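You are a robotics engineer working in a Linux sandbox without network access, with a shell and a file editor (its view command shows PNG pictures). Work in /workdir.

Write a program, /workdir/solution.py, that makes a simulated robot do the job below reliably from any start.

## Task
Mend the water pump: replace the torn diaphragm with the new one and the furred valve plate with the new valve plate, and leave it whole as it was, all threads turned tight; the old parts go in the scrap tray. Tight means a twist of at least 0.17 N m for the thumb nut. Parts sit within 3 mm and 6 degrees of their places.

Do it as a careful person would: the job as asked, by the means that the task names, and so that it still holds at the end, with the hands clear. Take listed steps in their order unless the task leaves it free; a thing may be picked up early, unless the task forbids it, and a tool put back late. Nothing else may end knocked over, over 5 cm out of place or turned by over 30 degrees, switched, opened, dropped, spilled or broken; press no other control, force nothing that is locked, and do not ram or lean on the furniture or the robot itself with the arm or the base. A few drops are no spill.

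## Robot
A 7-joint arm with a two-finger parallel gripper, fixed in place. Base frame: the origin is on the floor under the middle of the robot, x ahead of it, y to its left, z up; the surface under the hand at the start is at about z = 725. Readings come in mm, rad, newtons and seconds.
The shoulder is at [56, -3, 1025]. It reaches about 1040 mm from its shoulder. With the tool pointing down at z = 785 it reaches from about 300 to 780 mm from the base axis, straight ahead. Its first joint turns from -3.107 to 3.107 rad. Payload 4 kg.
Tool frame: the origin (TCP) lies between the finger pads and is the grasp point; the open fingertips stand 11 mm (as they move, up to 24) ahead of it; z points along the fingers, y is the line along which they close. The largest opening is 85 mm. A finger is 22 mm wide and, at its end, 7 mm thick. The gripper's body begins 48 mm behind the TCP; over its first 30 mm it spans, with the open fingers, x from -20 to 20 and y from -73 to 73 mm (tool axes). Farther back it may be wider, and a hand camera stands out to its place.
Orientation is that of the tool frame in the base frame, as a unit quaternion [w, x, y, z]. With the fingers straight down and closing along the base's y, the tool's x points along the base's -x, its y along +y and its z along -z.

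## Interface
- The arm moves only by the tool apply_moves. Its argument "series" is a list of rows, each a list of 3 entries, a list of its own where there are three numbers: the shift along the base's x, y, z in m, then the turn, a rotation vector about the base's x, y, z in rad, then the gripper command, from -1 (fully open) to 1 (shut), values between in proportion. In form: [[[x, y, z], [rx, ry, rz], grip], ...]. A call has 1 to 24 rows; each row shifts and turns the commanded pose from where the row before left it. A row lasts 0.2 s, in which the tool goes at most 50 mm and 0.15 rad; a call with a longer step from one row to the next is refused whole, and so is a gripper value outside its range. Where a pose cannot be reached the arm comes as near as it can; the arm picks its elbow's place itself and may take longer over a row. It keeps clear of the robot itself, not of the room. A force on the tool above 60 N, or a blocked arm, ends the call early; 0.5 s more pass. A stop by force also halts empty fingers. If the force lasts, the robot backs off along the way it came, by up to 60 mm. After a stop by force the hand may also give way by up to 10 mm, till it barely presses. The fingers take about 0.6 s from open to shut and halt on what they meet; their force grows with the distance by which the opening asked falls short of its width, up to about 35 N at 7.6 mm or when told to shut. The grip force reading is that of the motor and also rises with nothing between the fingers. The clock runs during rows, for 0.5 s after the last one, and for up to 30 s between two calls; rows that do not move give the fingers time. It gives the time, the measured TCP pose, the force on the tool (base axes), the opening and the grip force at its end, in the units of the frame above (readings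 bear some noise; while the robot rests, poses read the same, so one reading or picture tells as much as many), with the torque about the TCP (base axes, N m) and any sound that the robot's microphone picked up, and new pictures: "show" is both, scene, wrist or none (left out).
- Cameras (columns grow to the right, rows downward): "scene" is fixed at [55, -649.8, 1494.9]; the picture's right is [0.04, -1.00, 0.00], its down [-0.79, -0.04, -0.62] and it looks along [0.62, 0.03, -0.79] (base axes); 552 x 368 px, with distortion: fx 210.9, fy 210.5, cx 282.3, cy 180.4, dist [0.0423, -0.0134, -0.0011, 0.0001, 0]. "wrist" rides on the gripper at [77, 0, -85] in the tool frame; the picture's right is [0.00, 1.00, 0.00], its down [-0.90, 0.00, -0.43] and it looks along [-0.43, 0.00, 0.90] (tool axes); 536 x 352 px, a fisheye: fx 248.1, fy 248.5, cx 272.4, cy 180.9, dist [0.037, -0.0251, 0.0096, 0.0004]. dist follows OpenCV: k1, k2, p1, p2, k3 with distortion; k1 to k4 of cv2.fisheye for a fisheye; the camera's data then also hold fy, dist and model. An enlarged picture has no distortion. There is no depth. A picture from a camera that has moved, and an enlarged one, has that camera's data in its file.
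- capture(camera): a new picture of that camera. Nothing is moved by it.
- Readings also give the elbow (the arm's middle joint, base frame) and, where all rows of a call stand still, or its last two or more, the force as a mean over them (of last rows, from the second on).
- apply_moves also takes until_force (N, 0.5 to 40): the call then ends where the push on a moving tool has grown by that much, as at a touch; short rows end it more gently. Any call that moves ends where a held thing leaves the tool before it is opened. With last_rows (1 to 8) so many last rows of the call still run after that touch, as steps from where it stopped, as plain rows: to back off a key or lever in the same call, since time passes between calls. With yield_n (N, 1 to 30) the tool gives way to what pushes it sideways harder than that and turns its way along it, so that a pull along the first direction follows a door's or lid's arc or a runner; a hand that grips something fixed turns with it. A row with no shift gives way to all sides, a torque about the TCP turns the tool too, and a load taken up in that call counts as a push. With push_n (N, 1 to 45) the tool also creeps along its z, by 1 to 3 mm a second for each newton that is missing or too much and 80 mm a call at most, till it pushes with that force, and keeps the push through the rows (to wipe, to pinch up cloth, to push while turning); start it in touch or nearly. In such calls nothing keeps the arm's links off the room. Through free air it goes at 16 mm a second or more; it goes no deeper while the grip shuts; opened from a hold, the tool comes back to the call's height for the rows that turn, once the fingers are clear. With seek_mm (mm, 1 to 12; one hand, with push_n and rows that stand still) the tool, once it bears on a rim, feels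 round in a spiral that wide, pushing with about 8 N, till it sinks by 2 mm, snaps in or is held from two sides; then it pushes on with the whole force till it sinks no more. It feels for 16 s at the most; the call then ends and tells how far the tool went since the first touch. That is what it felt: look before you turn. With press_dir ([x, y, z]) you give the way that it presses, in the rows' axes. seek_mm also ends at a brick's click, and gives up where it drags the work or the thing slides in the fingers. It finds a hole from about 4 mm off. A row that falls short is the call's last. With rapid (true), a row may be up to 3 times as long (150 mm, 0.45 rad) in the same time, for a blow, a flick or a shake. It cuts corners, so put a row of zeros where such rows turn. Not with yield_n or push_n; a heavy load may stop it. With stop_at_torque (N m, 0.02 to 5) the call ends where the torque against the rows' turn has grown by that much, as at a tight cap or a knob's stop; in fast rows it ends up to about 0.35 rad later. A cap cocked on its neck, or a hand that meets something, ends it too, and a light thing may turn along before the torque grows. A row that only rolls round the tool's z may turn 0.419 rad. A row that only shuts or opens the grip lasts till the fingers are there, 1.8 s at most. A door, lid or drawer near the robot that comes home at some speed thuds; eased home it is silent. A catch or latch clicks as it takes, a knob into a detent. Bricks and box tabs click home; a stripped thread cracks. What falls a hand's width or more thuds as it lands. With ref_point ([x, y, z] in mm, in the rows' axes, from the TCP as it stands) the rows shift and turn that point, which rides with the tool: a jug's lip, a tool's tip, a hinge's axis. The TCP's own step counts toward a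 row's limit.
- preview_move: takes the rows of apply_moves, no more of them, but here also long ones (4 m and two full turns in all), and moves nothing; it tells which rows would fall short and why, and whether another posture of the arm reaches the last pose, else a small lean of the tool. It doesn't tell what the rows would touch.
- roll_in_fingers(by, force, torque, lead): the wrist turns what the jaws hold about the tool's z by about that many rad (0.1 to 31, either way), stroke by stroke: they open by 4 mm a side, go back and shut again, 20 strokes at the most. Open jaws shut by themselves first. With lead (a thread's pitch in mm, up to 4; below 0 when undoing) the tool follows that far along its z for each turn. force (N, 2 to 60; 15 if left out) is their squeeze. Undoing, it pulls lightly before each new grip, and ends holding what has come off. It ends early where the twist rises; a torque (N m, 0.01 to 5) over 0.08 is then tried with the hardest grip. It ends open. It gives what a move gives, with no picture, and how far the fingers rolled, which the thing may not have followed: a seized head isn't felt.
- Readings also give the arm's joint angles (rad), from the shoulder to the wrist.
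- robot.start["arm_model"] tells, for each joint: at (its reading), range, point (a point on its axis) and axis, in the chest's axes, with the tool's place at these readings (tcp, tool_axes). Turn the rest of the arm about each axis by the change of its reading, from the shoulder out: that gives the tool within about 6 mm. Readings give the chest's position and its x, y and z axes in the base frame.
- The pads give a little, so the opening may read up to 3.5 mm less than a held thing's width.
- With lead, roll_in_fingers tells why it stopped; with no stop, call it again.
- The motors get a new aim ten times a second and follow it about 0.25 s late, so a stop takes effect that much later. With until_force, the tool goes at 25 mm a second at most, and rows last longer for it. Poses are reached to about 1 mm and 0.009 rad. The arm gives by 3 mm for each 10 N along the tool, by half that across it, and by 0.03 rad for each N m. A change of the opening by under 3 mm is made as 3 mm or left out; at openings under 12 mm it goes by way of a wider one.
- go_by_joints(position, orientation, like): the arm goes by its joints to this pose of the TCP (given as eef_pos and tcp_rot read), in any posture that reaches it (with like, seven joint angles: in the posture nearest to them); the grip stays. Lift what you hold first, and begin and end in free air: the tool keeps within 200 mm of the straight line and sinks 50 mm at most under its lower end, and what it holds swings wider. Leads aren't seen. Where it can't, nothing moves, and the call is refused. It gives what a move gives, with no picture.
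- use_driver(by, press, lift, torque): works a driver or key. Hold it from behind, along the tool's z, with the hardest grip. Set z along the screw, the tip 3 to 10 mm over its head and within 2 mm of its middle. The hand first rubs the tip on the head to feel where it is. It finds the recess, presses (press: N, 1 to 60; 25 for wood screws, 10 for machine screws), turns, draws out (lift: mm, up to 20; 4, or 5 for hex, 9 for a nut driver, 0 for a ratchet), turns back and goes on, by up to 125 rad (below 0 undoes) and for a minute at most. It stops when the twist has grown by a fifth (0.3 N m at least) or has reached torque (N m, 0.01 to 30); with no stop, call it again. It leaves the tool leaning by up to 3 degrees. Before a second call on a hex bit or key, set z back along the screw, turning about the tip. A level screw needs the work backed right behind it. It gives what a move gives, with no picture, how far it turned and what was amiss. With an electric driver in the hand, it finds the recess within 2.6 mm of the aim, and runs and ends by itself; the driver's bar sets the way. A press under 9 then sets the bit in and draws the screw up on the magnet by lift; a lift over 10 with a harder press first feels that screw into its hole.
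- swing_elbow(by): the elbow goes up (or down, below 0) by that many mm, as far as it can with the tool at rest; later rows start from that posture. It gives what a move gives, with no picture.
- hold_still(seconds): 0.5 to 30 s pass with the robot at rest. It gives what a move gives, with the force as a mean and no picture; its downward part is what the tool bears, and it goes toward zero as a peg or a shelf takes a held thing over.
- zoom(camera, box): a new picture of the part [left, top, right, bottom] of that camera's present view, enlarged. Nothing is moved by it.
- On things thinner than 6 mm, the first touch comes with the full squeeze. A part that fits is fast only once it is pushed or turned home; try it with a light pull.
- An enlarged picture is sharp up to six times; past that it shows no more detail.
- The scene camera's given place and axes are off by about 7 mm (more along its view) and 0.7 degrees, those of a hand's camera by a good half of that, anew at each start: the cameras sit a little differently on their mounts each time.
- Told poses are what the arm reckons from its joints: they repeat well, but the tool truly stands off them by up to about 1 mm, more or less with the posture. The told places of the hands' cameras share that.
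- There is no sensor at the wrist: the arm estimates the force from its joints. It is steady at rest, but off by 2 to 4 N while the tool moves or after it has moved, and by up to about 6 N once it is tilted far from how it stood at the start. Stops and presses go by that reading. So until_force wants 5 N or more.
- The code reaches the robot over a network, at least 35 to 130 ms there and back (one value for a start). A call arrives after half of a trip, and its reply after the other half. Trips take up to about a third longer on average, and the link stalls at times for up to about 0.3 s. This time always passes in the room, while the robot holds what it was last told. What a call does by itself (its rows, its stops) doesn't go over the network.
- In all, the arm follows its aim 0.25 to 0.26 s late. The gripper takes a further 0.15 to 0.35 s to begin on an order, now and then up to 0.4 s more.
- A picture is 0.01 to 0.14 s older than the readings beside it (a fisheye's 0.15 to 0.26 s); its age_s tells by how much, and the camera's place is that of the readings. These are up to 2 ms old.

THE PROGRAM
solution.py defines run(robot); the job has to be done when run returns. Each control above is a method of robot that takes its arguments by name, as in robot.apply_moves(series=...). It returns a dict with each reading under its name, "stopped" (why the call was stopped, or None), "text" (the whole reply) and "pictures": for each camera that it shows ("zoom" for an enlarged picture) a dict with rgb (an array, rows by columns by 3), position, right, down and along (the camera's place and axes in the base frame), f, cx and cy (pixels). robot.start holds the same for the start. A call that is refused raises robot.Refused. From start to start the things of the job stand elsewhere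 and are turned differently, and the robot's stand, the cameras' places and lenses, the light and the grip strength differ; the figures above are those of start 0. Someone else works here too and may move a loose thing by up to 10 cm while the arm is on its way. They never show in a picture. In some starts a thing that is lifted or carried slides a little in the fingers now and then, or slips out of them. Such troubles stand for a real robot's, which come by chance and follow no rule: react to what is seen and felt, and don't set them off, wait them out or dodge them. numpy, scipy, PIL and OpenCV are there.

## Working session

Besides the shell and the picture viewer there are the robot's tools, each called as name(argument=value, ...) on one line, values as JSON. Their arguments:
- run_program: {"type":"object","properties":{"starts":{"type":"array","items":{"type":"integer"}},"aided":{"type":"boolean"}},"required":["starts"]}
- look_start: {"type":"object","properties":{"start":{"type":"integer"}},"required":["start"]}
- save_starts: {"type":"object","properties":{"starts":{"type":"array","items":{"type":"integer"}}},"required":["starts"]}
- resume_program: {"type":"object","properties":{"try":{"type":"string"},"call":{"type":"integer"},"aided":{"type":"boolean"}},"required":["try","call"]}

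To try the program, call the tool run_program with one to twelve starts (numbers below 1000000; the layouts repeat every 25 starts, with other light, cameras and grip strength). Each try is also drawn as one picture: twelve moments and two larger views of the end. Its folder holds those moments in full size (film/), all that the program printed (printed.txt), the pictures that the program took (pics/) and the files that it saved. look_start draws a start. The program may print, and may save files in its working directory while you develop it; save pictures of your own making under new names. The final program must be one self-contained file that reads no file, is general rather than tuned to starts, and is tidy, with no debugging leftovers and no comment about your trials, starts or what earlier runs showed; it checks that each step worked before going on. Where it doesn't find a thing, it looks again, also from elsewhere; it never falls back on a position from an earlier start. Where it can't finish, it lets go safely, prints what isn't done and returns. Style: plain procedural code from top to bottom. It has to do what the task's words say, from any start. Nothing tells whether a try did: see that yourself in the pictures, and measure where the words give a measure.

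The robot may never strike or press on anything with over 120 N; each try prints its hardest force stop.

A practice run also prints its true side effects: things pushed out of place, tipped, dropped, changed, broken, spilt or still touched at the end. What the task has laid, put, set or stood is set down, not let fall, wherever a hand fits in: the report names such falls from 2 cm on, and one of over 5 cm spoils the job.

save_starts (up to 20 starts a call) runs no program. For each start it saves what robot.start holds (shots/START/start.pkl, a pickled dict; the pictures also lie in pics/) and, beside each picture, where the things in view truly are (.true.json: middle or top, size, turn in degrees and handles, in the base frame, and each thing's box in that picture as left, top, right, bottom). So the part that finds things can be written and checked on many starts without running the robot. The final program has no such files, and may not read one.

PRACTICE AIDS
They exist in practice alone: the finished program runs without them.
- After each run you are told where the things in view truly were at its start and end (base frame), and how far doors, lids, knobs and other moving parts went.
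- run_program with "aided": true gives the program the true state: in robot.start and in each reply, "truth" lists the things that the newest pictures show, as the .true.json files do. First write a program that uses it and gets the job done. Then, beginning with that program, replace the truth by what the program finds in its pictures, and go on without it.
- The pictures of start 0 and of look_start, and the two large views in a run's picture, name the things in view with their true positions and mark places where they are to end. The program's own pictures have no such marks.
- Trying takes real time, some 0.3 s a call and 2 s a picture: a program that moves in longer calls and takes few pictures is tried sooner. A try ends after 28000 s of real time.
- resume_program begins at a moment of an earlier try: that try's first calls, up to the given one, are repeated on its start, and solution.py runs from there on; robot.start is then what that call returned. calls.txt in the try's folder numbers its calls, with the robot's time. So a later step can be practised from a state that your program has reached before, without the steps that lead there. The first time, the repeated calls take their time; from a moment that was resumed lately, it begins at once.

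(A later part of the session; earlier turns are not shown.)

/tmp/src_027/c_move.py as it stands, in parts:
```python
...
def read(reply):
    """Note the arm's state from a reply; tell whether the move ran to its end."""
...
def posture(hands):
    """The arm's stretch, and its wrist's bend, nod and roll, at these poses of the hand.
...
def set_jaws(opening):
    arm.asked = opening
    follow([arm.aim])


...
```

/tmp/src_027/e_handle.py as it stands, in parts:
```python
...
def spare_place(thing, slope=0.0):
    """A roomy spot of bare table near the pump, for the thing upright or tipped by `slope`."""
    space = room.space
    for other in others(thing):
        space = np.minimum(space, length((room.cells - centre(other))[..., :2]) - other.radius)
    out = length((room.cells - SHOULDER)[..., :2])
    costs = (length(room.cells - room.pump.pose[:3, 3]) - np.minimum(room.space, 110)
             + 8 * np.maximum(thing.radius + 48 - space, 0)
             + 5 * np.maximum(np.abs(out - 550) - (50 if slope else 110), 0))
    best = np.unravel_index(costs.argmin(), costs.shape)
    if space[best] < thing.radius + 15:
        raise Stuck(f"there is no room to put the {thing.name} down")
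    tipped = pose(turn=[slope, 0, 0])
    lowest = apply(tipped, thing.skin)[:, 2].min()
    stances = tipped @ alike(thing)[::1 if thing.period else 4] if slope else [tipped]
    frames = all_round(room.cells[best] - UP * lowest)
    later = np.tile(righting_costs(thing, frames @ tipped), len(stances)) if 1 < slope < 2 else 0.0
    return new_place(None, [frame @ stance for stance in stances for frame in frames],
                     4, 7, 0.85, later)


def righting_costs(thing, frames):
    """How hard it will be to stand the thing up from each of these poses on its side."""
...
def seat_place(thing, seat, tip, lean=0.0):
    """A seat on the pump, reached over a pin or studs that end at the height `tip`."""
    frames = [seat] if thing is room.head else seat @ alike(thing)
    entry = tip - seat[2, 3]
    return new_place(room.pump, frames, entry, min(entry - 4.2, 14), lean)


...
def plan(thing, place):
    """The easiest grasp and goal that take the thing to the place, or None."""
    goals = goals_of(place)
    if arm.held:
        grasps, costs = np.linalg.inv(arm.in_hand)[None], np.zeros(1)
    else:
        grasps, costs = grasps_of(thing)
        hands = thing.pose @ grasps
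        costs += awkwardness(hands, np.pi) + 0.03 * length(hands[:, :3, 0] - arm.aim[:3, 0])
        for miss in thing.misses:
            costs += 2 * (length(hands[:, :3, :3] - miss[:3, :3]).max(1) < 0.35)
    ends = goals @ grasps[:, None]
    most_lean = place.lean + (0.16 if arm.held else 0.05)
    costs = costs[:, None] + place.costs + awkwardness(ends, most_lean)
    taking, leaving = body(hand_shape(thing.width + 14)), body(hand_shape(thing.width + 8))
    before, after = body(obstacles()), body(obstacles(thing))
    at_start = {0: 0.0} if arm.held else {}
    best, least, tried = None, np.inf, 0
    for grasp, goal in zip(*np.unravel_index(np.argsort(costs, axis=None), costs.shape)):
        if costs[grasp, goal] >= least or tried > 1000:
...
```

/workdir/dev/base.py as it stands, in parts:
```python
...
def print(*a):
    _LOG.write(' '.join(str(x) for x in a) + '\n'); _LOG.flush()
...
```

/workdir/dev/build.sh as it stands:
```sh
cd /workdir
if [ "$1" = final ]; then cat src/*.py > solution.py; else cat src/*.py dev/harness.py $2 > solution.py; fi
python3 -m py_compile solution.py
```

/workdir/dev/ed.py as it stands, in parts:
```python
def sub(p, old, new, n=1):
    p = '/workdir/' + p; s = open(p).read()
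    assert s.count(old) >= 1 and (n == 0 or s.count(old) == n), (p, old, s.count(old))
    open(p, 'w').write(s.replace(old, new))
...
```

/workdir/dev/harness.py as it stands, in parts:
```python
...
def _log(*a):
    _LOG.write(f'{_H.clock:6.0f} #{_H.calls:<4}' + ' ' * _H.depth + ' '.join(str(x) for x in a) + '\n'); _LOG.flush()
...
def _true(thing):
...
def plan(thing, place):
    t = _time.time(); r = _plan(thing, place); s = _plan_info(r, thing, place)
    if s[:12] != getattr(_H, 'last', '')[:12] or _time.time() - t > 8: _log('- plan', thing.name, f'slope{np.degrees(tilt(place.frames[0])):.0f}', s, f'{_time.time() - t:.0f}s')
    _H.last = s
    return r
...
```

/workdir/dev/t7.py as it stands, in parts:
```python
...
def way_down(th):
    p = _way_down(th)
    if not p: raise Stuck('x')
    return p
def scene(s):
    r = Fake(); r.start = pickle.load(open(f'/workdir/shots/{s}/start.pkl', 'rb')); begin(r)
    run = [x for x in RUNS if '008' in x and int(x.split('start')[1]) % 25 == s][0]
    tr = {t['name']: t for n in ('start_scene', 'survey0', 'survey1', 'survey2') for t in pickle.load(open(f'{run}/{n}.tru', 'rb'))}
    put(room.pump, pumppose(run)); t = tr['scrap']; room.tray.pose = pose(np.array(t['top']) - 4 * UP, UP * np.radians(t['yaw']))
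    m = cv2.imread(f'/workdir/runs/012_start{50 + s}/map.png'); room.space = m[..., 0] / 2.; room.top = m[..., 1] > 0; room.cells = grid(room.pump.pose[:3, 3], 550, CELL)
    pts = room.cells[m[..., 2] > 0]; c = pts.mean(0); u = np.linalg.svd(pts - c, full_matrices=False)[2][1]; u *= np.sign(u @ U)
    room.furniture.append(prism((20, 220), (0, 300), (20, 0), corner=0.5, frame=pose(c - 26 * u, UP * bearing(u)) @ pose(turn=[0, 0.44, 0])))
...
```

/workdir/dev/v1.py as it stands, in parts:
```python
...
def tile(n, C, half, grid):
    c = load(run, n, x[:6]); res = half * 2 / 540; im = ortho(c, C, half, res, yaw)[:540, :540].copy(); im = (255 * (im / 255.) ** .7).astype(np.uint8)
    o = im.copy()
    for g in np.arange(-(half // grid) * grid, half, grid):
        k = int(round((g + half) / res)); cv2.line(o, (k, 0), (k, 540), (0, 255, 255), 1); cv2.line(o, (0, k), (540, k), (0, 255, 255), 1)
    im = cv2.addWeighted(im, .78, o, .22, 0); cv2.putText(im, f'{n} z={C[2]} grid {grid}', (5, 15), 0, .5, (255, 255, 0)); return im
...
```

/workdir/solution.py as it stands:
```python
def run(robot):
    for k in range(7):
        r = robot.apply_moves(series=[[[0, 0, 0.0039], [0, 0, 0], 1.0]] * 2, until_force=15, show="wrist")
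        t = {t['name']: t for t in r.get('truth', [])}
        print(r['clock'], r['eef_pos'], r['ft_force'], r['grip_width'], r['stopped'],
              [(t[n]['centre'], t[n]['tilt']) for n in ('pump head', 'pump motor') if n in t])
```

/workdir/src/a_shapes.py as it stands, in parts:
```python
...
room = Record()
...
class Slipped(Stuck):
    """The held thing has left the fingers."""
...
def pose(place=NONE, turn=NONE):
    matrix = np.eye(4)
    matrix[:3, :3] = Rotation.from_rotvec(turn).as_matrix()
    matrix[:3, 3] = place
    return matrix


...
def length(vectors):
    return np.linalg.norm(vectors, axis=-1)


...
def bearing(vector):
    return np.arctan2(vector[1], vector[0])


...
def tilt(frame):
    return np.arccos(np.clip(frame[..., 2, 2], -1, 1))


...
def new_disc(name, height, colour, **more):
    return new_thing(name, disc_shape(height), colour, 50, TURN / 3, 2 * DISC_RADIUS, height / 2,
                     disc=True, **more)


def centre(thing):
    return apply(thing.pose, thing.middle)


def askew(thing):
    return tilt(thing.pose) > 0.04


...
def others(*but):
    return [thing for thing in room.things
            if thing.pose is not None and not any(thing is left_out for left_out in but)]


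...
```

```bash
cd /workdir && cp -r src /tmp/src_029 && python3 - <<'EOF'
exec(open('dev/ed.py').read())
sub('src/e_handle.py', '''    """A roomy spot of bare table near the pump, for the thing upright or tipped by `slope`."""
''', '''    """A roomy spot of bare table near the pump, for the thing upright or tipped by `slope`.

    The pump head is to face there as it does on the pump, so that the wrist can take it back.
    """
''')
sub('src/e_handle.py', '''    later = np.tile(righting_costs(thing, frames @ tipped), len(stances)) if 1 < slope < 2 else 0.0
''', '''    later = 0.0
    if 1 < slope < 2:
        later = np.tile(righting_costs(thing, frames @ tipped), len(stances))
    elif thing is room.head and not slope:
        later = 0.5 * (1 - frames[:, :3, 0] @ room.pump.pose[:3, 0])
''')
sub('src/e_handle.py', '''        for miss in thing.misses:
            costs += 2 * (length(hands[:, :3, :3] - miss[:3, :3]).max(1) < 0.35)
''', '''        missed = sum(length(hands[:, :3, :3] - miss[:3, :3]).max(1) < 0.35 for miss in thing.misses)
        costs += 2 * missed if askew(thing) else 0.4 * missed ** 2
''')
EOF
cat dev/x_drop.py; echo ------; cat dev/t7.py; echo -----; cat dev/t28.py; cat src/a_shapes.py
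```

```text
_rng = None
_travel, _follow = travel, follow
def travel(target, opening=None):
    global _rng
    if _rng is None: _rng = np.random.default_rng(int(arm.robot.start['pictures']['wrist']['rgb'].sum()))
    thing = arm.held
    if thing and _H.dropped < 7 and getattr(thing, 'drops', 0) < 2 and _rng.random() < (0.3 if 'nut' in thing.name else 0.45):
        path = sum(route(target, body(hand_shape(arm.opening) + placed(arm.held.shape, arm.in_hand)), 0), [])
        ks = [k for k, p in enumerate(path) if p[2, 3] > room.table + 80]
        if ks:
            k = ks[_rng.integers(len(ks))]; _H.dropped += 1; thing.drops = getattr(thing, 'drops', 0) + 1
            follow(path[:k + 1]); arm.held = None; set_jaws(thing.width + 8); set_jaws(0)
            _log('!DROP', thing.name, f'row {k}/{len(path)}', _true(thing), 'pump', centre(room.pump))
            raise Slipped('induced')
    return _travel(target, opening)
_find_again2 = find_again
def find_again(thing):
    _find_again2(thing)
    if getattr(thing, 'drops', 0) > getattr(thing, 'seen_drops', 0):
        thing.seen_drops = thing.drops
        if not over_pump(thing) and thing is not room.head and length((centre(thing) - centre(room.pump))[:2]) < 130 and _rng.random() < 0.5 and plan_nudge(thing):
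            _log('!NUDGE forced'); nudge(thing)
------
exec(open('/workdir/dev/off.py').read())
class Fake: pass
_way_down = way_down
def way_down(th):
    p = _way_down(th)
    if not p: raise Stuck('x')
    return p
def scene(s):
    r = Fake(); r.start = pickle.load(open(f'/workdir/shots/{s}/start.pkl', 'rb')); begin(r)
    run = [x for x in RUNS if '008' in x and int(x.split('start')[1]) % 25 == s][0]
    tr = {t['name']: t for n in ('start_scene', 'survey0', 'survey1', 'survey2') for t in pickle.load(open(f'{run}/{n}.tru', 'rb'))}
    put(room.pump, pumppose(run)); t = tr['scrap']; room.tray.pose = pose(np.array(t['top']) - 4 * UP, UP * np.radians(t['yaw']))
    m = cv2.imread(f'/workdir/runs/012_start{50 + s}/map.png'); room.space = m[..., 0] / 2.; room.top = m[..., 1] > 0; room.cells = grid(room.pump.pose[:3, 3], 550, CELL)
    pts = room.cells[m[..., 2] > 0]; c = pts.mean(0); u = np.linalg.svd(pts - c, full_matrices=False)[2][1]; u *= np.sign(u @ U)
    room.furniture.append(prism((20, 220), (0, 300), (20, 0), corner=0.5, frame=pose(c - 26 * u, UP * bearing(u)) @ pose(turn=[0, 0.44, 0])))
def drop_at(thing, xy, slope, heading):
    turn = pose(turn=UP * heading) @ pose(turn=[slope, 0, 0]) @ pose(-thing.middle)
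    for z in np.arange(725, 760, 0.25):
        f = pose([*xy, z]) @ turn
        if distance(obstacles(thing), apply(f, thing.skin)).min() > 0: return f
if __name__ == '__main__':
    rng = np.random.default_rng(int(sys.argv[1])); kind, slope = sys.argv[2], float(sys.argv[3])
    for s in range(12):
        scene(s); out = []
        th = room.nuts[0] if kind == 'nut' else new_disc('d', 10, None); th.on = None
        while len(out) < 5:
            xy = room.pump.pose[:2, 3] + rng.normal(0, 130, 2); k = np.unravel_index(length(room.cells[..., :2] - xy).argmin(), room.top.shape)
            f = drop_at(th, xy, slope, rng.uniform(0, TURN)) if room.top[k] else None
            if f is None: continue
            th.pose = f; t0 = time.time()
            try:
                pl = way_down(th); c = plan(th, pl); out.append(f'{np.degrees(tilt(pl.frames[0])):.0f}:{180 - np.degrees(tilt(f @ c.grasp)):.0f}>{180 - np.degrees(tilt(c.goal @ c.grasp)):.0f}{"E" * int(abs(c.grasp[2, 1]) > .5)} {time.time() - t0:.0f}s')
            except Stuck: out.append(f'STUCK u{(centre(th) - centre(room.pump)) @ U:.0f} v{(centre(th) - centre(room.pump)) @ V:.0f} {time.time() - t0:.0f}s')
        print(s, ' | '.join(out), flush=True)
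-----
__name__ = 'x'
exec(open('/workdir/dev/t7.py').read())
scene(4); rng = np.random.default_rng(0); bad = 0; worst = []
def rnd():
    while True:
        h = pose(room.pump.pose[:3, 3] + [*rng.normal(0, 150, 2), rng.uniform(60, 300)], rng.uniform(0, 0.9) * level(rng.uniform(0, TURN))) @ downward(rng.uniform(0, TURN))
        if strain(h) < np.inf and gaps([h], mv, body(obstacles())) > 5: return h
mv = body(hand_shape(40))
for k in range(150):
    a, b = rnd(), rnd(); arm.aim = arm.hand = a; arm.roll = float(posture(a).roll) + rng.uniform(-0.3, 0.3)
    up, on = route(b, mv, 0); p = posture(np.array([a] + up + on))
    r = np.abs(np.unwrap(p.roll)).max(); worst.append((r, p.nod.min(), p.bend.min(), p.bend.max(), p.stretch.min(), p.stretch.max()))
w = np.array(worst); np.set_printoptions(precision=2, suppress=True)
print(np.sort(w[:, 0])[-8:], np.sort(w[:, 1])[:8], np.sort(w[:, 2])[:8], np.sort(w[:, 3])[-8:], np.sort(w[:, 4])[:5], np.sort(w[:, 5])[-5:], sep='\n')
"""Mend the water pump: fit a new diaphragm and valve plate and close it again.

Lengths are in mm, angles in rad. A pose is a 4 x 4 matrix; a thing's frame
lies in the middle of its underside. Things are found by fitting the edges of
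their shapes to pictures, and the same shapes keep the hand clear of them.
"""
from types import SimpleNamespace as Record

import cv2
import numpy as np
from scipy.optimize import least_squares
from scipy.spatial.transform import Rotation

UP = np.array([0.0, 0.0, 1.0])
NONE = np.zeros(3)
TURN = 2 * np.pi
CORNERS = np.array([[1, 1], [-1, -1], [1, -1], [-1, 1]])  # crosswise order

SHOULDER = np.array([60.0, 0.0, 1024.7])
UPPER_ARM, FOREARM, WRIST_TO_TCP = 420.8, 314.4, 309.5
LONGEST_STRETCH = 733.0  # from the shoulder to the wrist
MOST_BEND, WRIST_STOP = 2.0, 2.85  # how far the wrist is bent, and rolled either way
WIDEST = 85.0
ROUGH_TABLE = 725.0
CELL = 2.5  # of the table's map
FLANGE_TOP, PIN_TOP, STUD_TOP, STUD_OFFSET = 82.0, 100.0, 126.0, 30.0
BOSS_TOP, BLOCK_TOP, TRAY_FLOOR, DISC_RADIUS = 33.0, 50.0, 4.0, 29.0
THREAD_LENGTH, PITCH = 6.0, 1.0
TIGHT = 0.21  # N m: what the task asks, and some for the noise of the reading
RED, ORANGE, BRASS = (-0.2, 0.4, 0.36), (0.93, 0.33, 0.27), (1.4, 0.28, 0.26)
YELLOW, BLUE, GREY = (1.57, 0.22, 0.35), (-2.45, 0.42, 0.45), (-2.2, 0.5, 0.12)

arm = Record()
room = Record()


class Stuck(Exception):
    """A step could not be done."""


class Blocked(Stuck):
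    """The arm did not get to a pose."""


class Slipped(Stuck):
    """The held thing has left the fingers."""


# ---------------------------------------------------------------- geometry

def pose(place=NONE, turn=NONE):
    matrix = np.eye(4)
    matrix[:3, :3] = Rotation.from_rotvec(turn).as_matrix()
    matrix[:3, 3] = place
    return matrix


def shifted(frame, by, turn=NONE):
    """The pose shifted along the base's axes and turned about its own origin."""
    result = frame.copy()
    result[..., :3, :3] = Rotation.from_rotvec(turn).as_matrix() @ frame[..., :3, :3]
    result[..., :3, 3] += by
    return result


def apply(frame, points):
    return points @ frame[:3, :3].T + frame[:3, 3]


def length(vectors):
    return np.linalg.norm(vectors, axis=-1)


def unit(vectors):
    return vectors / (length(vectors)[..., None] + 1e-12)


def level(angle):
    return np.array([np.cos(angle), np.sin(angle), 0.0])


def bearing(vector):
    return np.arctan2(vector[1], vector[0])


def turn_between(first, second):
    return Rotation.from_matrix(second[:3, :3] @ first[:3, :3].T).as_rotvec()


def downward(heading, lean=0.0, place=NONE):
    """A hand with its camera toward `heading`, and its fingers leaning that way."""
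    return pose(place, UP * heading) @ np.diag([1, -1, -1, 1]) @ pose(turn=[0, lean, 0])


def tilt(frame):
    return np.arccos(np.clip(frame[..., 2, 2], -1, 1))


def grid(centre, reach, step):
    """Points of a level square; rows run along y and columns along x."""
    line = step * np.arange(-round(reach / step), round(reach / step) + 1)
    x, y = np.meshgrid(line, line)
    return np.stack([x, y, 0 * x], -1) + centre


# ------------------------------------------------------------------ shapes

def prism(half, span, at=(0, 0), corner=None, wall=np.inf, frame=np.eye(4), edged=True):
    """A rod, tube or round-cornered block that runs along z over `span`."""
    half = np.array([*np.broadcast_to(half, 2), (span[1] - span[0]) / 2], float)
    return Record(frame=frame @ pose([*at, sum(span) / 2]), half=half, wall=wall,
                  corner=half[0] if corner is None else corner, edged=edged)


def disc_shape(height):
    spots = [prism(9.5, (height, height), 17.6 * level(TURN * (k / 3 + 1 / 4))[:2])
             for k in range(3)]
    return [prism(DISC_RADIUS, (0, height), wall=23.5)] + spots


MOTOR_SHAPE = (
    [prism((74.5, 54.5), (0, 9.5), corner=0.5), prism(36, (9.2, 64)),
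     prism(39.8, (64, FLANGE_TOP), corner=8),
     prism(5, (FLANGE_TOP, 97.5)), prism(3, (PIN_TOP, PIN_TOP))]
    + [prism(4.7, (10.5, 10.5), corner * (60, 40)) for corner in CORNERS]
    + [prism(2.9, (FLANGE_TOP, 125), corner * STUD_OFFSET) for corner in CORNERS]
    + [prism(2, (STUD_TOP, STUD_TOP), corner * STUD_OFFSET) for corner in CORNERS])
HEAD_SHAPE = (
    [prism(32.9, (0, 29.5)), prism((16.9, 13.9), (29.5, 48.3), corner=2.8),
     prism(8.5, (-51.5, 51.5), wall=4, frame=pose([0, 0, 15], [0, TURN / 4, 0]))]
    + [prism(9, (0, BOSS_TOP), corner * STUD_OFFSET, wall=5.6) for corner in CORNERS])
NUT_SHAPE = [prism(12, (15, 25), wall=8.6), prism(8, (0, 15), wall=4.6)]
TRAY_SHAPE = [prism((52.5, 90), (27.5, 27.5), corner=10, wall=3),
              prism((52.5, 90), (0, 28), corner=10, wall=3, edged=False),
              prism((50, 87.5), (0, 12), corner=8, wall=3, edged=False),
              prism((50, 87.5), (0, TRAY_FLOOR), corner=8, edged=False)]


def stud_seat(stud, up=0.0):
    """A nut's frame on the pump, `up` mm short of tight."""
    return pose([*CORNERS[stud] * STUD_OFFSET, FLANGE_TOP + BOSS_TOP + up])


def fingertip(opening):
    """How far the fingertips stand ahead of the TCP."""
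    return np.interp(opening, [0, 25, 34, 58, 72, WIDEST], [24, 23.7, 23, 19.3, 15.7, 11])


def hand_shape(opening):
    tip, side = fingertip(opening), opening / 2
    shape = [prism((20, 45 + opening / 3), (-78, -48), corner=8),
             prism((38, 46), (-142, -78), corner=30), prism(46, (-310, -142)),
             prism((85, 22), (-120, -78), (10, 0), corner=2),
             prism((24, 50), (-175, -135), (54, 0), corner=15)]
    for sign in (1, -1):
        shape += [prism((11, 3.6), (tip - 38, tip), (0, sign * (side + 3.6)), corner=0.5),
                  prism((14, 9), (tip - 46, tip - 35), (0, sign * (side + 9)), corner=2),
                  prism((20, 16), (-48, tip - 46), (0, sign * (side + 14)), corner=4)]
    return shape


def placed(shape, frame):
    return [Record(**{**vars(solid), "frame": frame @ solid.frame}) for solid in shape]


def rim(solid, spacing, inset=0.0):
    """Points round the solid's middle section, with their outward normals."""
    angles = np.arange(0.5, 129) * TURN / 128
    normals = np.stack([np.cos(angles), np.sin(angles), 0 * angles], -1)
    points = np.sign(normals) * (solid.half - solid.corner) + (solid.corner - inset) * normals
    run_up = np.concatenate([[0], np.cumsum(length(np.diff(points, axis=0)))])
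    marks = np.linspace(0, run_up[-1], max(16, int(run_up[-1] / spacing)), endpoint=False)
    both = np.stack([np.interp(marks, run_up, column)
                     for column in np.hstack([points, normals]).T], -1)
    return both[:, :3], both[:, 3:]


def skin(solids):
    """Points all over the sides of the solids."""
    points = []
    for solid in solids:
        spacing = 4 + solid.half[:2].min() / 5
        ring = rim(solid, spacing)[0]
        for height in np.linspace(-1, 1, 2 + int(2 * solid.half[2] / spacing)):
            points.append(apply(solid.frame, ring + UP * height * solid.half[2]))
    return np.concatenate(points)


def body(shape):
    return Record(shape=shape, skin=skin(shape))


def distance(solids, points, limit=30.0):
    """Signed distance from each point to the nearest solid, up to `limit`."""
    flat = points.reshape(-1, 3)
    squares = np.einsum("ij,ij->i", flat, flat)
    nearest = np.full(len(flat), float(limit))
    for solid in solids:
        middle = solid.frame[:3, 3]
        close = np.flatnonzero(squares - 2 * (flat @ middle) + middle @ middle
                               < (length(solid.half) + limit) ** 2)
        x, y, z = (np.abs((flat[close] - middle) @ solid.frame[:3, :3]) - solid.half).T
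        side = beyond(x + solid.corner, y + solid.corner) - solid.corner
        side = np.maximum(side, -side - solid.wall)
        nearest[close] = np.minimum(nearest[close], beyond(side, z))
    return nearest.reshape(points.shape[:-1])


def beyond(a, b):
    """Signed distance from a right-angled corner, given those from its faces."""
    return np.hypot(np.maximum(a, 0), np.maximum(b, 0)) + np.minimum(np.maximum(a, b), 0)


def edges(solids, eye, screens=()):
    """Points and directions along the edges of the solids that the eye sees."""
    points, directions = [], []
    for solid in (solid for solid in solids if solid.edged):
        spacing = 1.2 + solid.half[:2].min() / 20
        local_eye = (eye - solid.frame[:3, 3]) @ solid.frame[:3, :3]
        height = solid.half[2]
        ring, normals = rim(solid, spacing)
        lines = [(ring + UP * z, np.cross(UP, normals)) for z in {height, -height}]
        facing = np.sum((local_eye - ring) * normals, -1) > 0
        rise = np.arange(1 - height, height, spacing)[:, None] * UP
        lines += [(point + rise, UP + 0 * rise) for point in ring[facing != np.roll(facing, 1)]]
        if np.isfinite(solid.wall):
            ring, normals = rim(solid, spacing, solid.wall)
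            lines.append((ring + UP * np.sign(local_eye[2]) * height, np.cross(UP, normals)))
        points += [apply(solid.frame, line[0]) for line in lines]
        directions += [line[1] @ solid.frame[:3, :3].T for line in lines]
    points, directions = np.concatenate(points), np.concatenate(directions)
    from_point, from_eye = np.linspace(1, 12, 32) ** 2, -np.arange(40.0, 140, 8)
    for steps in (from_point[:6], from_point[6:], from_eye):
        whole = length(eye - points)[:, None]
        steps = np.where(steps > 0, steps, whole + steps)
        rays = points[:, None] + unit(eye - points)[:, None] * steps[..., None]
        free = distance([*solids, *screens], rays, 0.0) > -0.2
        seen = np.all(free | (steps < 1) | (steps > whole - 30), axis=1)
        points, directions = points[seen], directions[seen]
    return points, directions


# ------------------------------------------------------------------ things

def new_thing(name, shape, colour, patch, period, width=0.0, waist=0.0, **more):
    """A thing not yet found.

    colour: its hue against the table, the spread of that, and its least strength.
    patch: how wide the colour shows.
    period: the turn after which it looks the same; lying: its tilt when on its side.
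    width, waist, sides: how wide it is gripped, how high, and from where.
    offset: how much nearer to the camera its foot hangs in the fingers than it seems to.
    sure: the share of its edges that must show; doubt: what is let off in poor light.
    fresh: it is a new disc, whose colour tells it apart and whose spots show its top.
    on: the thing that it moves with; misses: grasps that have not got it.
    """
    points = skin(shape)
    middle = UP * points[:, 2].max() / 2
    thing = Record(name=name, shape=shape, colour=colour, patch=patch, period=period,
                   width=width, waist=waist, skin=points, middle=middle,
                   radius=length(points - middle).max(), sides=np.arange(24) * TURN / 24,
                   lying=TURN / 4, disc=False, fresh=False, soft=False, sure=0.5, doubt=0.0,
                   offset=0.0, pose=None, on=None, misses=[])
    vars(thing).update(more)
    room.things.append(thing)
    return thing


def new_disc(name, height, colour, **more):
    return new_thing(name, disc_shape(height), colour, 50, TURN / 3, 2 * DISC_RADIUS, height / 2,
                     disc=True, **more)


def centre(thing):
    return apply(thing.pose, thing.middle)


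def askew(thing):
    return tilt(thing.pose) > 0.04


def overturned(thing):
    return pose(2 * thing.middle, [np.pi, 0, 0])


def others(*but):
    return [thing for thing in room.things
            if thing.pose is not None and not any(thing is left_out for left_out in but)]


def solids_of(things):
    return [solid for thing in things for solid in placed(thing.shape, thing.pose)]


def obstacles(*but):
    return room.furniture + solids_of(others(arm.held, *but))


def riders(thing):
    """The thing and all that moves with it."""
    return [thing] + [part for part in others() if part.on is thing]


def put(thing, frame):
    change = frame @ np.linalg.inv(thing.pose)
    for part in riders(thing):
        part.pose = change @ part.pose


def lay_flat(thing, height):
    put(thing, pose([*thing.pose[:2, 3], height], UP * bearing(thing.pose[:3, 0])))


def whole_shape(thing):
    return placed(solids_of(riders(thing)), np.linalg.inv(thing.pose))
```

```bash
cd /workdir && sh dev/build.sh dev && head -20 dev/off.py && cat > dev/t29.py <<'EOF'
__name__ = 'x'
exec(open('/workdir/dev/t7.py').read())
s = int(sys.argv[1]); scene(s); rng = np.random.default_rng(s)
for nut in room.nuts:
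    nut.on = None; nut.pose = spare_place(nut).frames[0]
head = room.head; out = []
def yaw(f): return np.degrees(np.angle(np.exp(1j * (bearing(f[:3, 0]) - bearing(room.pump.pose[:3, 0])))))
for n in range(4):
    c = plan(head, spare_place(head)); h = head.pose @ c.grasp
    out.append(f'miss{n}: lean{180 - np.degrees(tilt(h)):.0f} roll{posture(h).roll:.1f} yaw{yaw(c.goal):.0f}'); head.misses.append(h)
    if n == 0: spot = c.goal[:3, 3]
head.misses.clear(); head.on = None
print(s, ' | '.join(out))
res = []
for a in np.arange(0, TURN, TURN / 16):
    head.pose = pose(spot, UP * (a + bearing(room.pump.pose[:3, 0]))); k = 0
    while k < 4 and not plan(head, seat_place(head, pose(UP * FLANGE_TOP), STUD_TOP)):
        head.pose = plan(head, way_down(head)).goal; k += 1
    res.append(k)
print(s, 'head regrasps', res, flush=True)
head.pose = pose(spot, UP * bearing(room.pump.pose[:3, 0]))
d = new_disc('d', 10, None, fresh=True); res = []
while len(res) < 12:
    xy = room.pump.pose[:2, 3] + rng.normal(0, 150, 2); c = np.unravel_index(length(room.cells[..., :2] - xy).argmin(), room.top.shape)
    if not room.top[c] or room.space[c] < 55 or min(length((centre(o) - [*xy, 0])[:2]) - o.radius for o in others(d)) < 50: continue
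    d.pose = pose([*xy, 725], UP * rng.uniform(0, TURN)); k = 0
    try:
        while k < 4 and not plan(d, seat_place(d, pose(UP * FLANGE_TOP), PIN_TOP, 0.3)):
            d.pose = plan(d, way_down(d)).goal; k += 1
    except Stuck: k = f'far{length((centre(d) - SHOULDER)[:2]):.0f}'
    res.append(k)
print(s, 'disc regrasps', res, flush=True)
EOF
nproc; (for s in 0 1 2 3 4 5 6 7 8 9 10 11; do echo $s; done) | OMP_NUM_THREADS=1 timeout 560 xargs -P 4 -I{} python3 dev/t29.py {} 2>&1 | sort -n -s
```

```text
import sys, glob, pickle, time, os
import numpy as np
np.set_printoptions(precision=2, suppress=True, linewidth=200)
exec(''.join(open(f).read() for f in sorted(glob.glob('/workdir/src/*.py'))))
from PIL import Image
U = np.array([1, -1, 0]) / 2**.5; V = np.array([1, 1, 0]) / 2**.5
CAM = np.eye(4); CAM[:3, :3] = np.array([[0, 1, 0], [-.9029, 0, -.4297], [-.4297, 0, .9029]]).T; CAM[:3, 3] = [76.9, 0, -84.05]
def load(run, n, mount=np.eye(4), opening=85):
    d = pickle.load(open(f'{run}/{n}.pkl', 'rb')); v = view_of(d, mount)
    v.hand = v.told @ np.linalg.inv(CAM)
    if opening is not None: v.screens = placed(hand_shape(opening), v.hand)
    try: v.truth = pickle.load(open(f'{run}/{n}.tru', 'rb'))
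    except OSError: pass
    return v
def pumppose(run):
    P = np.array([t for t in pickle.load(open(f'{run}/cal0.tru', 'rb')) if t['name'] == 'pump head'][0]['centre'])
    return pose(U * round(P @ U / 5) * 5 + V * round(P @ V / 5) * 5 + UP * 725, UP * np.radians(-135))
WHOLE = MOTOR_SHAPE + placed(HEAD_SHAPE, pose(UP * 82)) + sum([placed(NUT_SHAPE, pose([*(c * 30), 115])) for c in CORNERS], [])
def draw(v, items, scale=1, gamma=1.0):
    im = (255 * (v.picture['rgb'] / 255.) ** gamma).astype(np.uint8); im = cv2.resize(im, None, fx=scale, fy=scale, interpolation=cv2.INTER_CUBIC)
2
0 miss0: lean0 roll0.1 yaw-0 | miss1: lean0 roll0.1 yaw-0 | miss2: lean25 roll0.2 yaw-15 | miss3: lean0 roll0.1 yaw-0
0 head regrasps [0, 0, 0, 0, 0, 0, 0, 0, 1, 1, 1, 0, 0, 0, 0, 0]
0 disc regrasps [0, 0, 0, 1, 0, 0, 1, 0, 0, 0, 0, 1]
1 miss0: lean0 roll0.3 yaw-0 | miss1: lean0 roll0.3 yaw-0 | miss2: lean0 roll0.3 yaw-0 | miss3: lean25 roll0.6 yaw-30
1 head regrasps [0, 0, 0, 0, 0, 0, 0, 0, 1, 1, 0, 0, 0, 0, 0, 0]
1 disc regrasps [0, 0, 0, 0, 0, 0, 0, 0, 0, 0, 0, 0]
2 miss0: lean0 roll0.3 yaw-0 | miss1: lean0 roll0.3 yaw-0 | miss2: lean20 roll-2.6 yaw-30 | miss3: lean0 roll0.3 yaw-0
2 head regrasps [0, 0, 0, 0, 0, 0, 0, 0, 1, 1, 0, 0, 0, 0, 0, 0]
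2 disc regrasps [0, 0, 0, 0, 0, 0, 0, 0, 0, 0, 0, 0]
3 miss0: lean0 roll0.1 yaw-0 | miss1: lean0 roll0.1 yaw-0 | miss2: lean25 roll0.3 yaw-0 | miss3: lean0 roll0.1 yaw-0
3 head regrasps [0, 0, 0, 0, 0, 0, 0, 0, 1, 1, 1, 0, 0, 0, 0, 0]
3 disc regrasps [0, 0, 0, 0, 0, 0, 0, 0, 0, 0, 0, 0]
4 miss0: lean0 roll0.4 yaw-0 | miss1: lean0 roll0.4 yaw-0 | miss2: lean15 roll-2.5 yaw-45 | miss3: lean25 roll0.3 yaw-0
4 head regrasps [0, 0, 0, 0, 0, 0, 0, 0, 1, 1, 0, 0, 0, 0, 0, 0]
4 disc regrasps [0, 0, 0, 0, 0, 0, 0, 0, 0, 0, 0, 0]
5 miss0: lean0 roll0.2 yaw-0 | miss1: lean0 roll0.2 yaw-0 | miss2: lean25 roll0.5 yaw-15 | miss3: lean0 roll0.2 yaw-0
5 head regrasps [0, 0, 0, 0, 0, 0, 0, 0, 1, 1, 0, 0, 0, 0, 0, 0]
5 disc regrasps [0, 0, 0, 0, 0, 0, 0, 0, 0, 0, 0, 0]
6 miss0: lean0 roll0.4 yaw-0 | miss1: lean0 roll0.4 yaw-0 | miss2: lean15 roll-2.6 yaw-30 | miss3: lean15 roll-2.6 yaw-30
6 head regrasps [0, 0, 0, 0, 0, 0, 0, 0, 1, 1, 0, 0, 0, 0, 0, 0]
6 disc regrasps [0, 0, 0, 0, 1, 0, 0, 0, 0, 1, 0, 0]
7 miss0: lean0 roll0.1 yaw-0 | miss1: lean0 roll0.1 yaw-0 | miss2: lean25 roll0.1 yaw-0 | miss3: lean0 roll0.1 yaw-0
7 head regrasps [0, 0, 0, 0, 0, 0, 0, 0, 1, 1, 1, 0, 0, 0, 0, 0]
7 disc regrasps [0, 0, 0, 0, 0, 0, 0, 0, 0, 0, 0, 0]
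8 miss0: lean0 roll0.2 yaw-0 | miss1: lean0 roll0.2 yaw-0 | miss2: lean25 roll0.2 yaw-0 | miss3: lean0 roll0.2 yaw-0
8 head regrasps [0, 0, 0, 0, 0, 0, 0, 0, 1, 1, 1, 0, 0, 0, 0, 0]
8 disc regrasps [0, 0, 0, 0, 0, 0, 0, 0, 0, 0, 0, 0]
9 miss0: lean0 roll0.3 yaw-0 | miss1: lean0 roll0.3 yaw-0 | miss2: lean20 roll-2.5 yaw-30 | miss3: lean25 roll0.2 yaw-0
9 head regrasps [0, 0, 0, 0, 0, 0, 0, 0, 1, 1, 1, 0, 0, 0, 0, 0]
9 disc regrasps [0, 0, 0, 0, 0, 0, 0, 0, 0, 0, 0, 0]
10 miss0: lean0 roll0.1 yaw-0 | miss1: lean0 roll0.1 yaw-0 | miss2: lean25 roll0.1 yaw-0 | miss3: lean0 roll0.1 yaw-0
10 head regrasps [0, 0, 0, 0, 0, 0, 0, 0, 1, 1, 1, 0, 0, 0, 0, 0]
10 disc regrasps [0, 0, 0, 0, 0, 0, 0, 1, 1, 0, 0, 0]
11 miss0: lean0 roll0.3 yaw-0 | miss1: lean0 roll0.3 yaw-0 | miss2: lean20 roll-2.6 yaw-30 | miss3: lean0 roll0.3 yaw-0
11 head regrasps [0, 0, 0, 0, 0, 0, 0, 0, 1, 1, 1, 0, 0, 0, 0, 0]
11 disc regrasps [0, 0, 0, 1, 0, 0, 1, 0, 0, 0, 0, 0]
```

```bash
cd /workdir && cat > dev/x_slip.py <<'EOF'
_rng = None
_follow, _take_hold2, _spare_place = follow, take_hold, spare_place
def follow(path, **stops):
    thing = arm.held
    if thing and getattr(thing, 'slip_at', None) is not None:
        ks = [k for k, p in enumerate(path) if length((p - thing.slip_from)[:3, 3]) > thing.slip_at]
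        if ks:
            thing.slip_at = None; _H.dropped += 1
            _follow(path[:ks[0] + 1], **stops); arm.held = None; set_jaws(thing.width + 6); set_jaws(0)
            _log('!DROP', thing.name, _true(thing))
            raise Slipped('induced')
    return _follow(path, **stops)
def take_hold(thing):
    global _rng
    if _rng is None: _rng = np.random.default_rng(int(arm.robot.start['pictures']['wrist']['rgb'].sum()))
    r = _take_hold2(thing)
    thing.holds = getattr(thing, 'holds', 0) + 1; thing.slip_at = None; thing.slip_from = arm.hand
    if r and thing is room.head and thing.holds == 1: thing.slip_at = _rng.uniform(28, 55)
    elif r and _H.dropped < 5 and _rng.random() < (0.35 if thing is room.head else 0.1 if 'nut' in thing.name else 0.3): thing.slip_at = _rng.uniform(25, 70)
    return r
def spare_place(thing, slope=0.0):
    p = _spare_place(thing, slope)
    if thing is room.head and not slope and not any(t.on is room.tray for t in room.things): p.costs = 3 - 3 * p.costs
    return p
EOF
sh dev/build.sh dev dev/x_slip.py
```

```text
(no output)
```

run_program(starts=[24,413,4,13,54,50,55,53], aided=true)

```text
start 24: the program ran to its end; ended at 1586 s after 650 calls; force stops 0; side effects: none; picture: runs/033_start24/film.png
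truly, at the start (base frame, mm): new diaphragm middle [304.0, -649.0, 730.0], turned 45.0 degrees; new valve plate middle [99.0, -523.0, 731.0], turned 32.0 degrees; pump head middle [258.0, -499.0, 832.0], turned -135.0 degrees; thumb nut middle [258.0, -456.0, 852.0], turned -135.0 degrees; thumb nut middle [301.0, -499.0, 852.0], turned -135.0 degrees; thumb nut middle [216.0, -499.0, 852.0], turned -135.0 degrees; thumb nut middle [258.0, -541.0, 852.0], turned -135.0 degrees; scrap top [46.0, -711.0, 729.0], turned -135.0 degrees; pump motor middle [258.0, -499.0, 788.0], turned -135.0 degrees
truly, at the end (base frame, mm): pump head middle [258.0, -499.0, 832.0], turned -134.0 degrees; thumb nut middle [258.0, -456.0, 852.0], turned -30.0 degrees; thumb nut middle [301.0, -498.0, 852.0], turned -8.0 degrees; thumb nut middle [216.0, -499.0, 852.0], turned 0.0 degrees; thumb nut middle [259.0, -541.0, 852.0], turned -54.0 degrees; torn diaphragm middle [81.0, -746.0, 734.0], turned -150.0 degrees; furred valve plate middle [34.0, -700.0, 735.0], turned -165.0 degrees; scrap top [46.0, -711.0, 729.0], turned -135.0 degrees; pump motor middle [258.0, -499.0, 788.0], turned -134.0 degrees
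The pump is mended.

start 413: the program ran to its end; ended at 2343 s after 838 calls; force stops 0; side effects: none; picture: runs/033_start413/film.png
truly, at the start (base frame, mm): new diaphragm middle [196.0, -688.0, 730.0], turned 35.0 degrees; new valve plate middle [132.0, -612.0, 731.0], turned -174.0 degrees; pump head middle [258.0, -499.0, 832.0], turned -135.0 degrees; thumb nut middle [258.0, -456.0, 852.0], turned -135.0 degrees; thumb nut middle [301.0, -499.0, 852.0], turned -135.0 degrees; thumb nut middle [216.0, -499.0, 852.0], turned -135.0 degrees; thumb nut middle [258.0, -541.0, 852.0], turned -135.0 degrees; scrap top [46.0, -711.0, 729.0], turned -135.0 degrees
truly, at the end (base frame, mm): pump head middle [259.0, -497.0, 832.0], turned -136.0 degrees; thumb nut middle [259.0, -455.0, 852.0], turned -29.0 degrees; thumb nut middle [301.0, -498.0, 852.0], turned 106.0 degrees; thumb nut middle [216.0, -497.0, 852.0], turned 164.0 degrees; thumb nut middle [258.0, -540.0, 852.0], turned -63.0 degrees; torn diaphragm middle [58.0, -724.0, 734.0], turned -180.0 degrees; furred valve plate middle [10.0, -676.0, 735.0], turned 180.0 degrees; scrap top [46.0, -711.0, 729.0], turned -135.0 degrees; pump motor middle [258.0, -497.0, 788.0], turned -136.0 degrees
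The pump is mended.

start 4: the program ran to its end; ended at 834 s after 264 calls; force stops 0; side effects: none; picture: runs/033_start4/film.png
truly, at the start (base frame, mm): new diaphragm middle [158.0, -595.0, 730.0], turned -156.0 degrees; new valve plate middle [249.0, -692.0, 731.0], turned 113.0 degrees; pump head middle [258.0, -499.0, 832.0], turned -135.0 degrees; thumb nut middle [258.0, -456.0, 852.0], turned -135.0 degrees; thumb nut middle [301.0, -499.0, 852.0], turned -135.0 degrees; thumb nut middle [216.0, -499.0, 852.0], turned -135.0 degrees; thumb nut middle [258.0, -541.0, 852.0], turned -135.0 degrees; scrap top [46.0, -711.0, 729.0], turned -135.0 degrees; red pipe middle [568.0, -112.0, 763.0], turned -135.0 degrees; red pipe middle [606.0, -151.0, 763.0], turned -135.0 degrees; pressure gauge middle [650.0, -194.0, 753.0], turned -135.0 degrees; blue pipe middle [614.0, -66.0, 763.0], turned -135.0 degrees; blue pipe middle [653.0, -104.0, 763.0], turned -135.0 degrees; parts board middle [629.0, -127.0, 735.0], turned -135.0 degrees; end stop middle [692.0, -144.0, 750.0], turned -135.0 degrees; brass inlet cap middle [544.0, -14.0, 732.0], turned -135.0 degrees
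truly, at the end (base frame, mm): new diaphragm middle [158.0, -595.0, 730.0], turned -156.0 degrees; new valve plate middle [249.0, -692.0, 731.0], turned 113.0 degrees; pump head middle [231.0, -464.0, 847.0], turned -104.0 degrees; thumb nut middle [380.0, -369.0, 737.0], turned 7.0 degrees; thumb nut middle [433.0, -516.0, 737.0], turned 47.0 degrees; thumb nut middle [440.0, -421.0, 737.0], turned 34.0 degrees; thumb nut middle [82.0, -468.0, 737.0], turned -45.0 degrees; torn diaphragm middle [258.0, -498.0, 812.0], turned -135.0 degrees; furred valve plate middle [258.0, -498.0, 823.0], turned -134.0 degrees; scrap top [46.0, -711.0, 729.0], turned -135.0 degrees; pump motor middle [258.0, -498.0, 788.0], turned -135.0 degrees; scrap tray middle [46.0, -711.0, 739.0], turned -135.0 degrees
Stopped: the hand can't get at the pump head. Not done: take off the thumb nuts and the pump head; lay the old valve plate and diaphragm in the scrap tray; fit the new diaphragm and valve plate; put the pump head back; put the thumb nuts back and turn them tight; see that the old parts still lie in the scrap tray and that the pump is whole.

start 13: the program ran to its end; ended at 1018 s after 461 calls; force stops 0; side effects: none; picture: runs/033_start13/film.png
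truly, at the start (base frame, mm): new diaphragm middle [196.0, -688.0, 730.0], turned 35.0 degrees; new valve plate middle [132.0, -612.0, 731.0], turned -174.0 degrees; pump head middle [258.0, -499.0, 832.0], turned -135.0 degrees; thumb nut middle [258.0, -456.0, 852.0], turned -135.0 degrees; thumb nut middle [301.0, -499.0, 852.0], turned -135.0 degrees; thumb nut middle [216.0, -499.0, 852.0], turned -135.0 degrees; thumb nut middle [258.0, -541.0, 852.0], turned -135.0 degrees; scrap top [46.0, -711.0, 729.0], turned -135.0 degrees; pump motor middle [258.0, -499.0, 788.0], turned -135.0 degrees
truly, at the end (base frame, mm): 
Stopped: the hand can't get at the thumb nut. Not done: put the thumb nuts back and turn them tight; see that the old parts still lie in the scrap tray and that the pump is whole.

start 54: the program ran to its end; ended at 2034 s after 710 calls; force stops 0; side effects: none; picture: runs/033_start54/film.png
truly, at the start (base frame, mm): new diaphragm middle [158.0, -595.0, 730.0], turned -156.0 degrees; new valve plate middle [249.0, -692.0, 731.0], turned 113.0 degrees; pump head middle [258.0, -499.0, 832.0], turned -135.0 degrees; thumb nut middle [258.0, -456.0, 852.0], turned -135.0 degrees; thumb nut middle [301.0, -499.0, 852.0], turned -135.0 degrees; thumb nut middle [216.0, -499.0, 852.0], turned -135.0 degrees; thumb nut middle [258.0, -541.0, 852.0], turned -135.0 degrees; scrap top [46.0, -711.0, 729.0], turned -135.0 degrees; pump motor middle [258.0, -499.0, 788.0], turned -135.0 degrees
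truly, at the end (base frame, mm): pump head middle [258.0, -498.0, 832.0], turned -137.0 degrees; thumb nut middle [259.0, -455.0, 852.0], turned -25.0 degrees; thumb nut middle [300.0, -498.0, 852.0], turned 6.0 degrees; thumb nut middle [215.0, -496.0, 852.0], turned -11.0 degrees; thumb nut middle [256.0, -540.0, 852.0], turned -50.0 degrees; torn diaphragm middle [83.0, -746.0, 734.0], turned 1.0 degrees; furred valve plate middle [7.0, -686.0, 735.0], turned -165.0 degrees; scrap top [46.0, -711.0, 729.0], turned -135.0 degrees; pump motor middle [258.0, -497.0, 788.0], turned -137.0 degrees
The pump is mended.

start 50: the program ran to its end; ended at 3293 s after 774 calls; force stops 0; side effects: none; picture: runs/033_start50/film.png
truly, at the start (base frame, mm): new diaphragm middle [389.0, -599.0, 730.0], turned -156.0 degrees; new valve plate middle [450.0, -671.0, 731.0], turned -175.0 degrees; pump head middle [470.0, -499.0, 832.0], turned -135.0 degrees; thumb nut middle [470.0, -456.0, 852.0], turned -135.0 degrees; thumb nut middle [513.0, -499.0, 852.0], turned -135.0 degrees; thumb nut middle [428.0, -499.0, 852.0], turned -135.0 degrees; thumb nut middle [470.0, -541.0, 852.0], turned -135.0 degrees; scrap top [258.0, -711.0, 729.0], turned -135.0 degrees; pump motor middle [470.0, -499.0, 788.0], turned -135.0 degrees
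truly, at the end (base frame, mm): pump head middle [470.0, -499.0, 832.0], turned -136.0 degrees; thumb nut middle [471.0, -456.0, 852.0], turned -44.0 degrees; thumb nut middle [513.0, -499.0, 852.0], turned -9.0 degrees; thumb nut middle [428.0, -498.0, 852.0], turned -63.0 degrees; thumb nut middle [470.0, -541.0, 852.0], turned 7.0 degrees; torn diaphragm middle [293.0, -746.0, 734.0], turned -150.0 degrees; furred valve plate middle [247.0, -700.0, 735.0], turned 60.0 degrees; scrap top [258.0, -711.0, 729.0], turned -135.0 degrees; pump motor middle [470.0, -498.0, 788.0], turned -136.0 degrees
The pump is mended.

start 55: the program ran to its end; ended at 1771 s after 640 calls; force stops 0; side effects: none; picture: runs/033_start55/film.png
truly, at the start (base frame, mm): new diaphragm middle [274.0, -629.0, 730.0], turned 30.0 degrees; new valve plate middle [429.0, -728.0, 731.0], turned -124.0 degrees; pump head middle [400.0, -569.0, 832.0], turned -135.0 degrees; thumb nut middle [400.0, -527.0, 852.0], turned -135.0 degrees; thumb nut middle [442.0, -569.0, 852.0], turned -135.0 degrees; thumb nut middle [357.0, -569.0, 852.0], turned -135.0 degrees; thumb nut middle [400.0, -612.0, 852.0], turned -135.0 degrees; scrap top [187.0, -781.0, 729.0], turned -135.0 degrees; red pipe middle [709.0, -183.0, 763.0], turned -135.0 degrees; brass inlet cap middle [686.0, -85.0, 732.0], turned -135.0 degrees
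truly, at the end (base frame, mm): pump head middle [401.0, -568.0, 832.0], turned -135.0 degrees; thumb nut middle [400.0, -526.0, 852.0], turned -49.0 degrees; thumb nut middle [443.0, -568.0, 852.0], turned -3.0 degrees; thumb nut middle [358.0, -569.0, 852.0], turned -34.0 degrees; thumb nut middle [401.0, -611.0, 852.0], turned 51.0 degrees; torn diaphragm middle [223.0, -817.0, 734.0], turned -165.0 degrees; furred valve plate middle [176.0, -769.0, 735.0], turned 20.0 degrees; scrap top [187.0, -781.0, 729.0], turned -135.0 degrees; pump motor middle [400.0, -568.0, 788.0], turned -135.0 degrees
The pump is mended.

start 53: the program ran to its end; ended at 1606 s after 623 calls; force stops 0; side effects: none; picture: runs/033_start53/film.png
truly, at the start (base frame, mm): new diaphragm middle [188.0, -549.0, 730.0], turned 49.0 degrees; new valve plate middle [560.0, -361.0, 731.0], turned 155.0 degrees; pump head middle [435.0, -463.0, 832.0], turned -135.0 degrees; thumb nut middle [435.0, -421.0, 852.0], turned -135.0 degrees; thumb nut middle [477.0, -463.0, 852.0], turned -135.0 degrees; thumb nut middle [392.0, -463.0, 852.0], turned -135.0 degrees; thumb nut middle [435.0, -506.0, 852.0], turned -135.0 degrees; scrap top [330.0, -673.0, 729.0], turned 97.0 degrees; pump motor middle [435.0, -463.0, 788.0], turned -135.0 degrees
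truly, at the end (base frame, mm): pump head middle [436.0, -463.0, 832.0], turned -136.0 degrees; thumb nut middle [437.0, -420.0, 852.0], turned -69.0 degrees; thumb nut middle [478.0, -464.0, 852.0], turned 11.0 degrees; thumb nut middle [394.0, -462.0, 852.0], turned -51.0 degrees; thumb nut middle [435.0, -505.0, 852.0], turned -24.0 degrees; torn diaphragm middle [381.0, -668.0, 734.0], turned -113.0 degrees; furred valve plate middle [313.0, -677.0, 735.0], turned -158.0 degrees; scrap top [330.0, -673.0, 729.0], turned 97.0 degrees; pump motor middle [436.0, -463.0, 788.0], turned -136.0 degrees; scrap tray middle [330.0, -673.0, 739.0], turned 97.0 degrees
The pump is mended.
```

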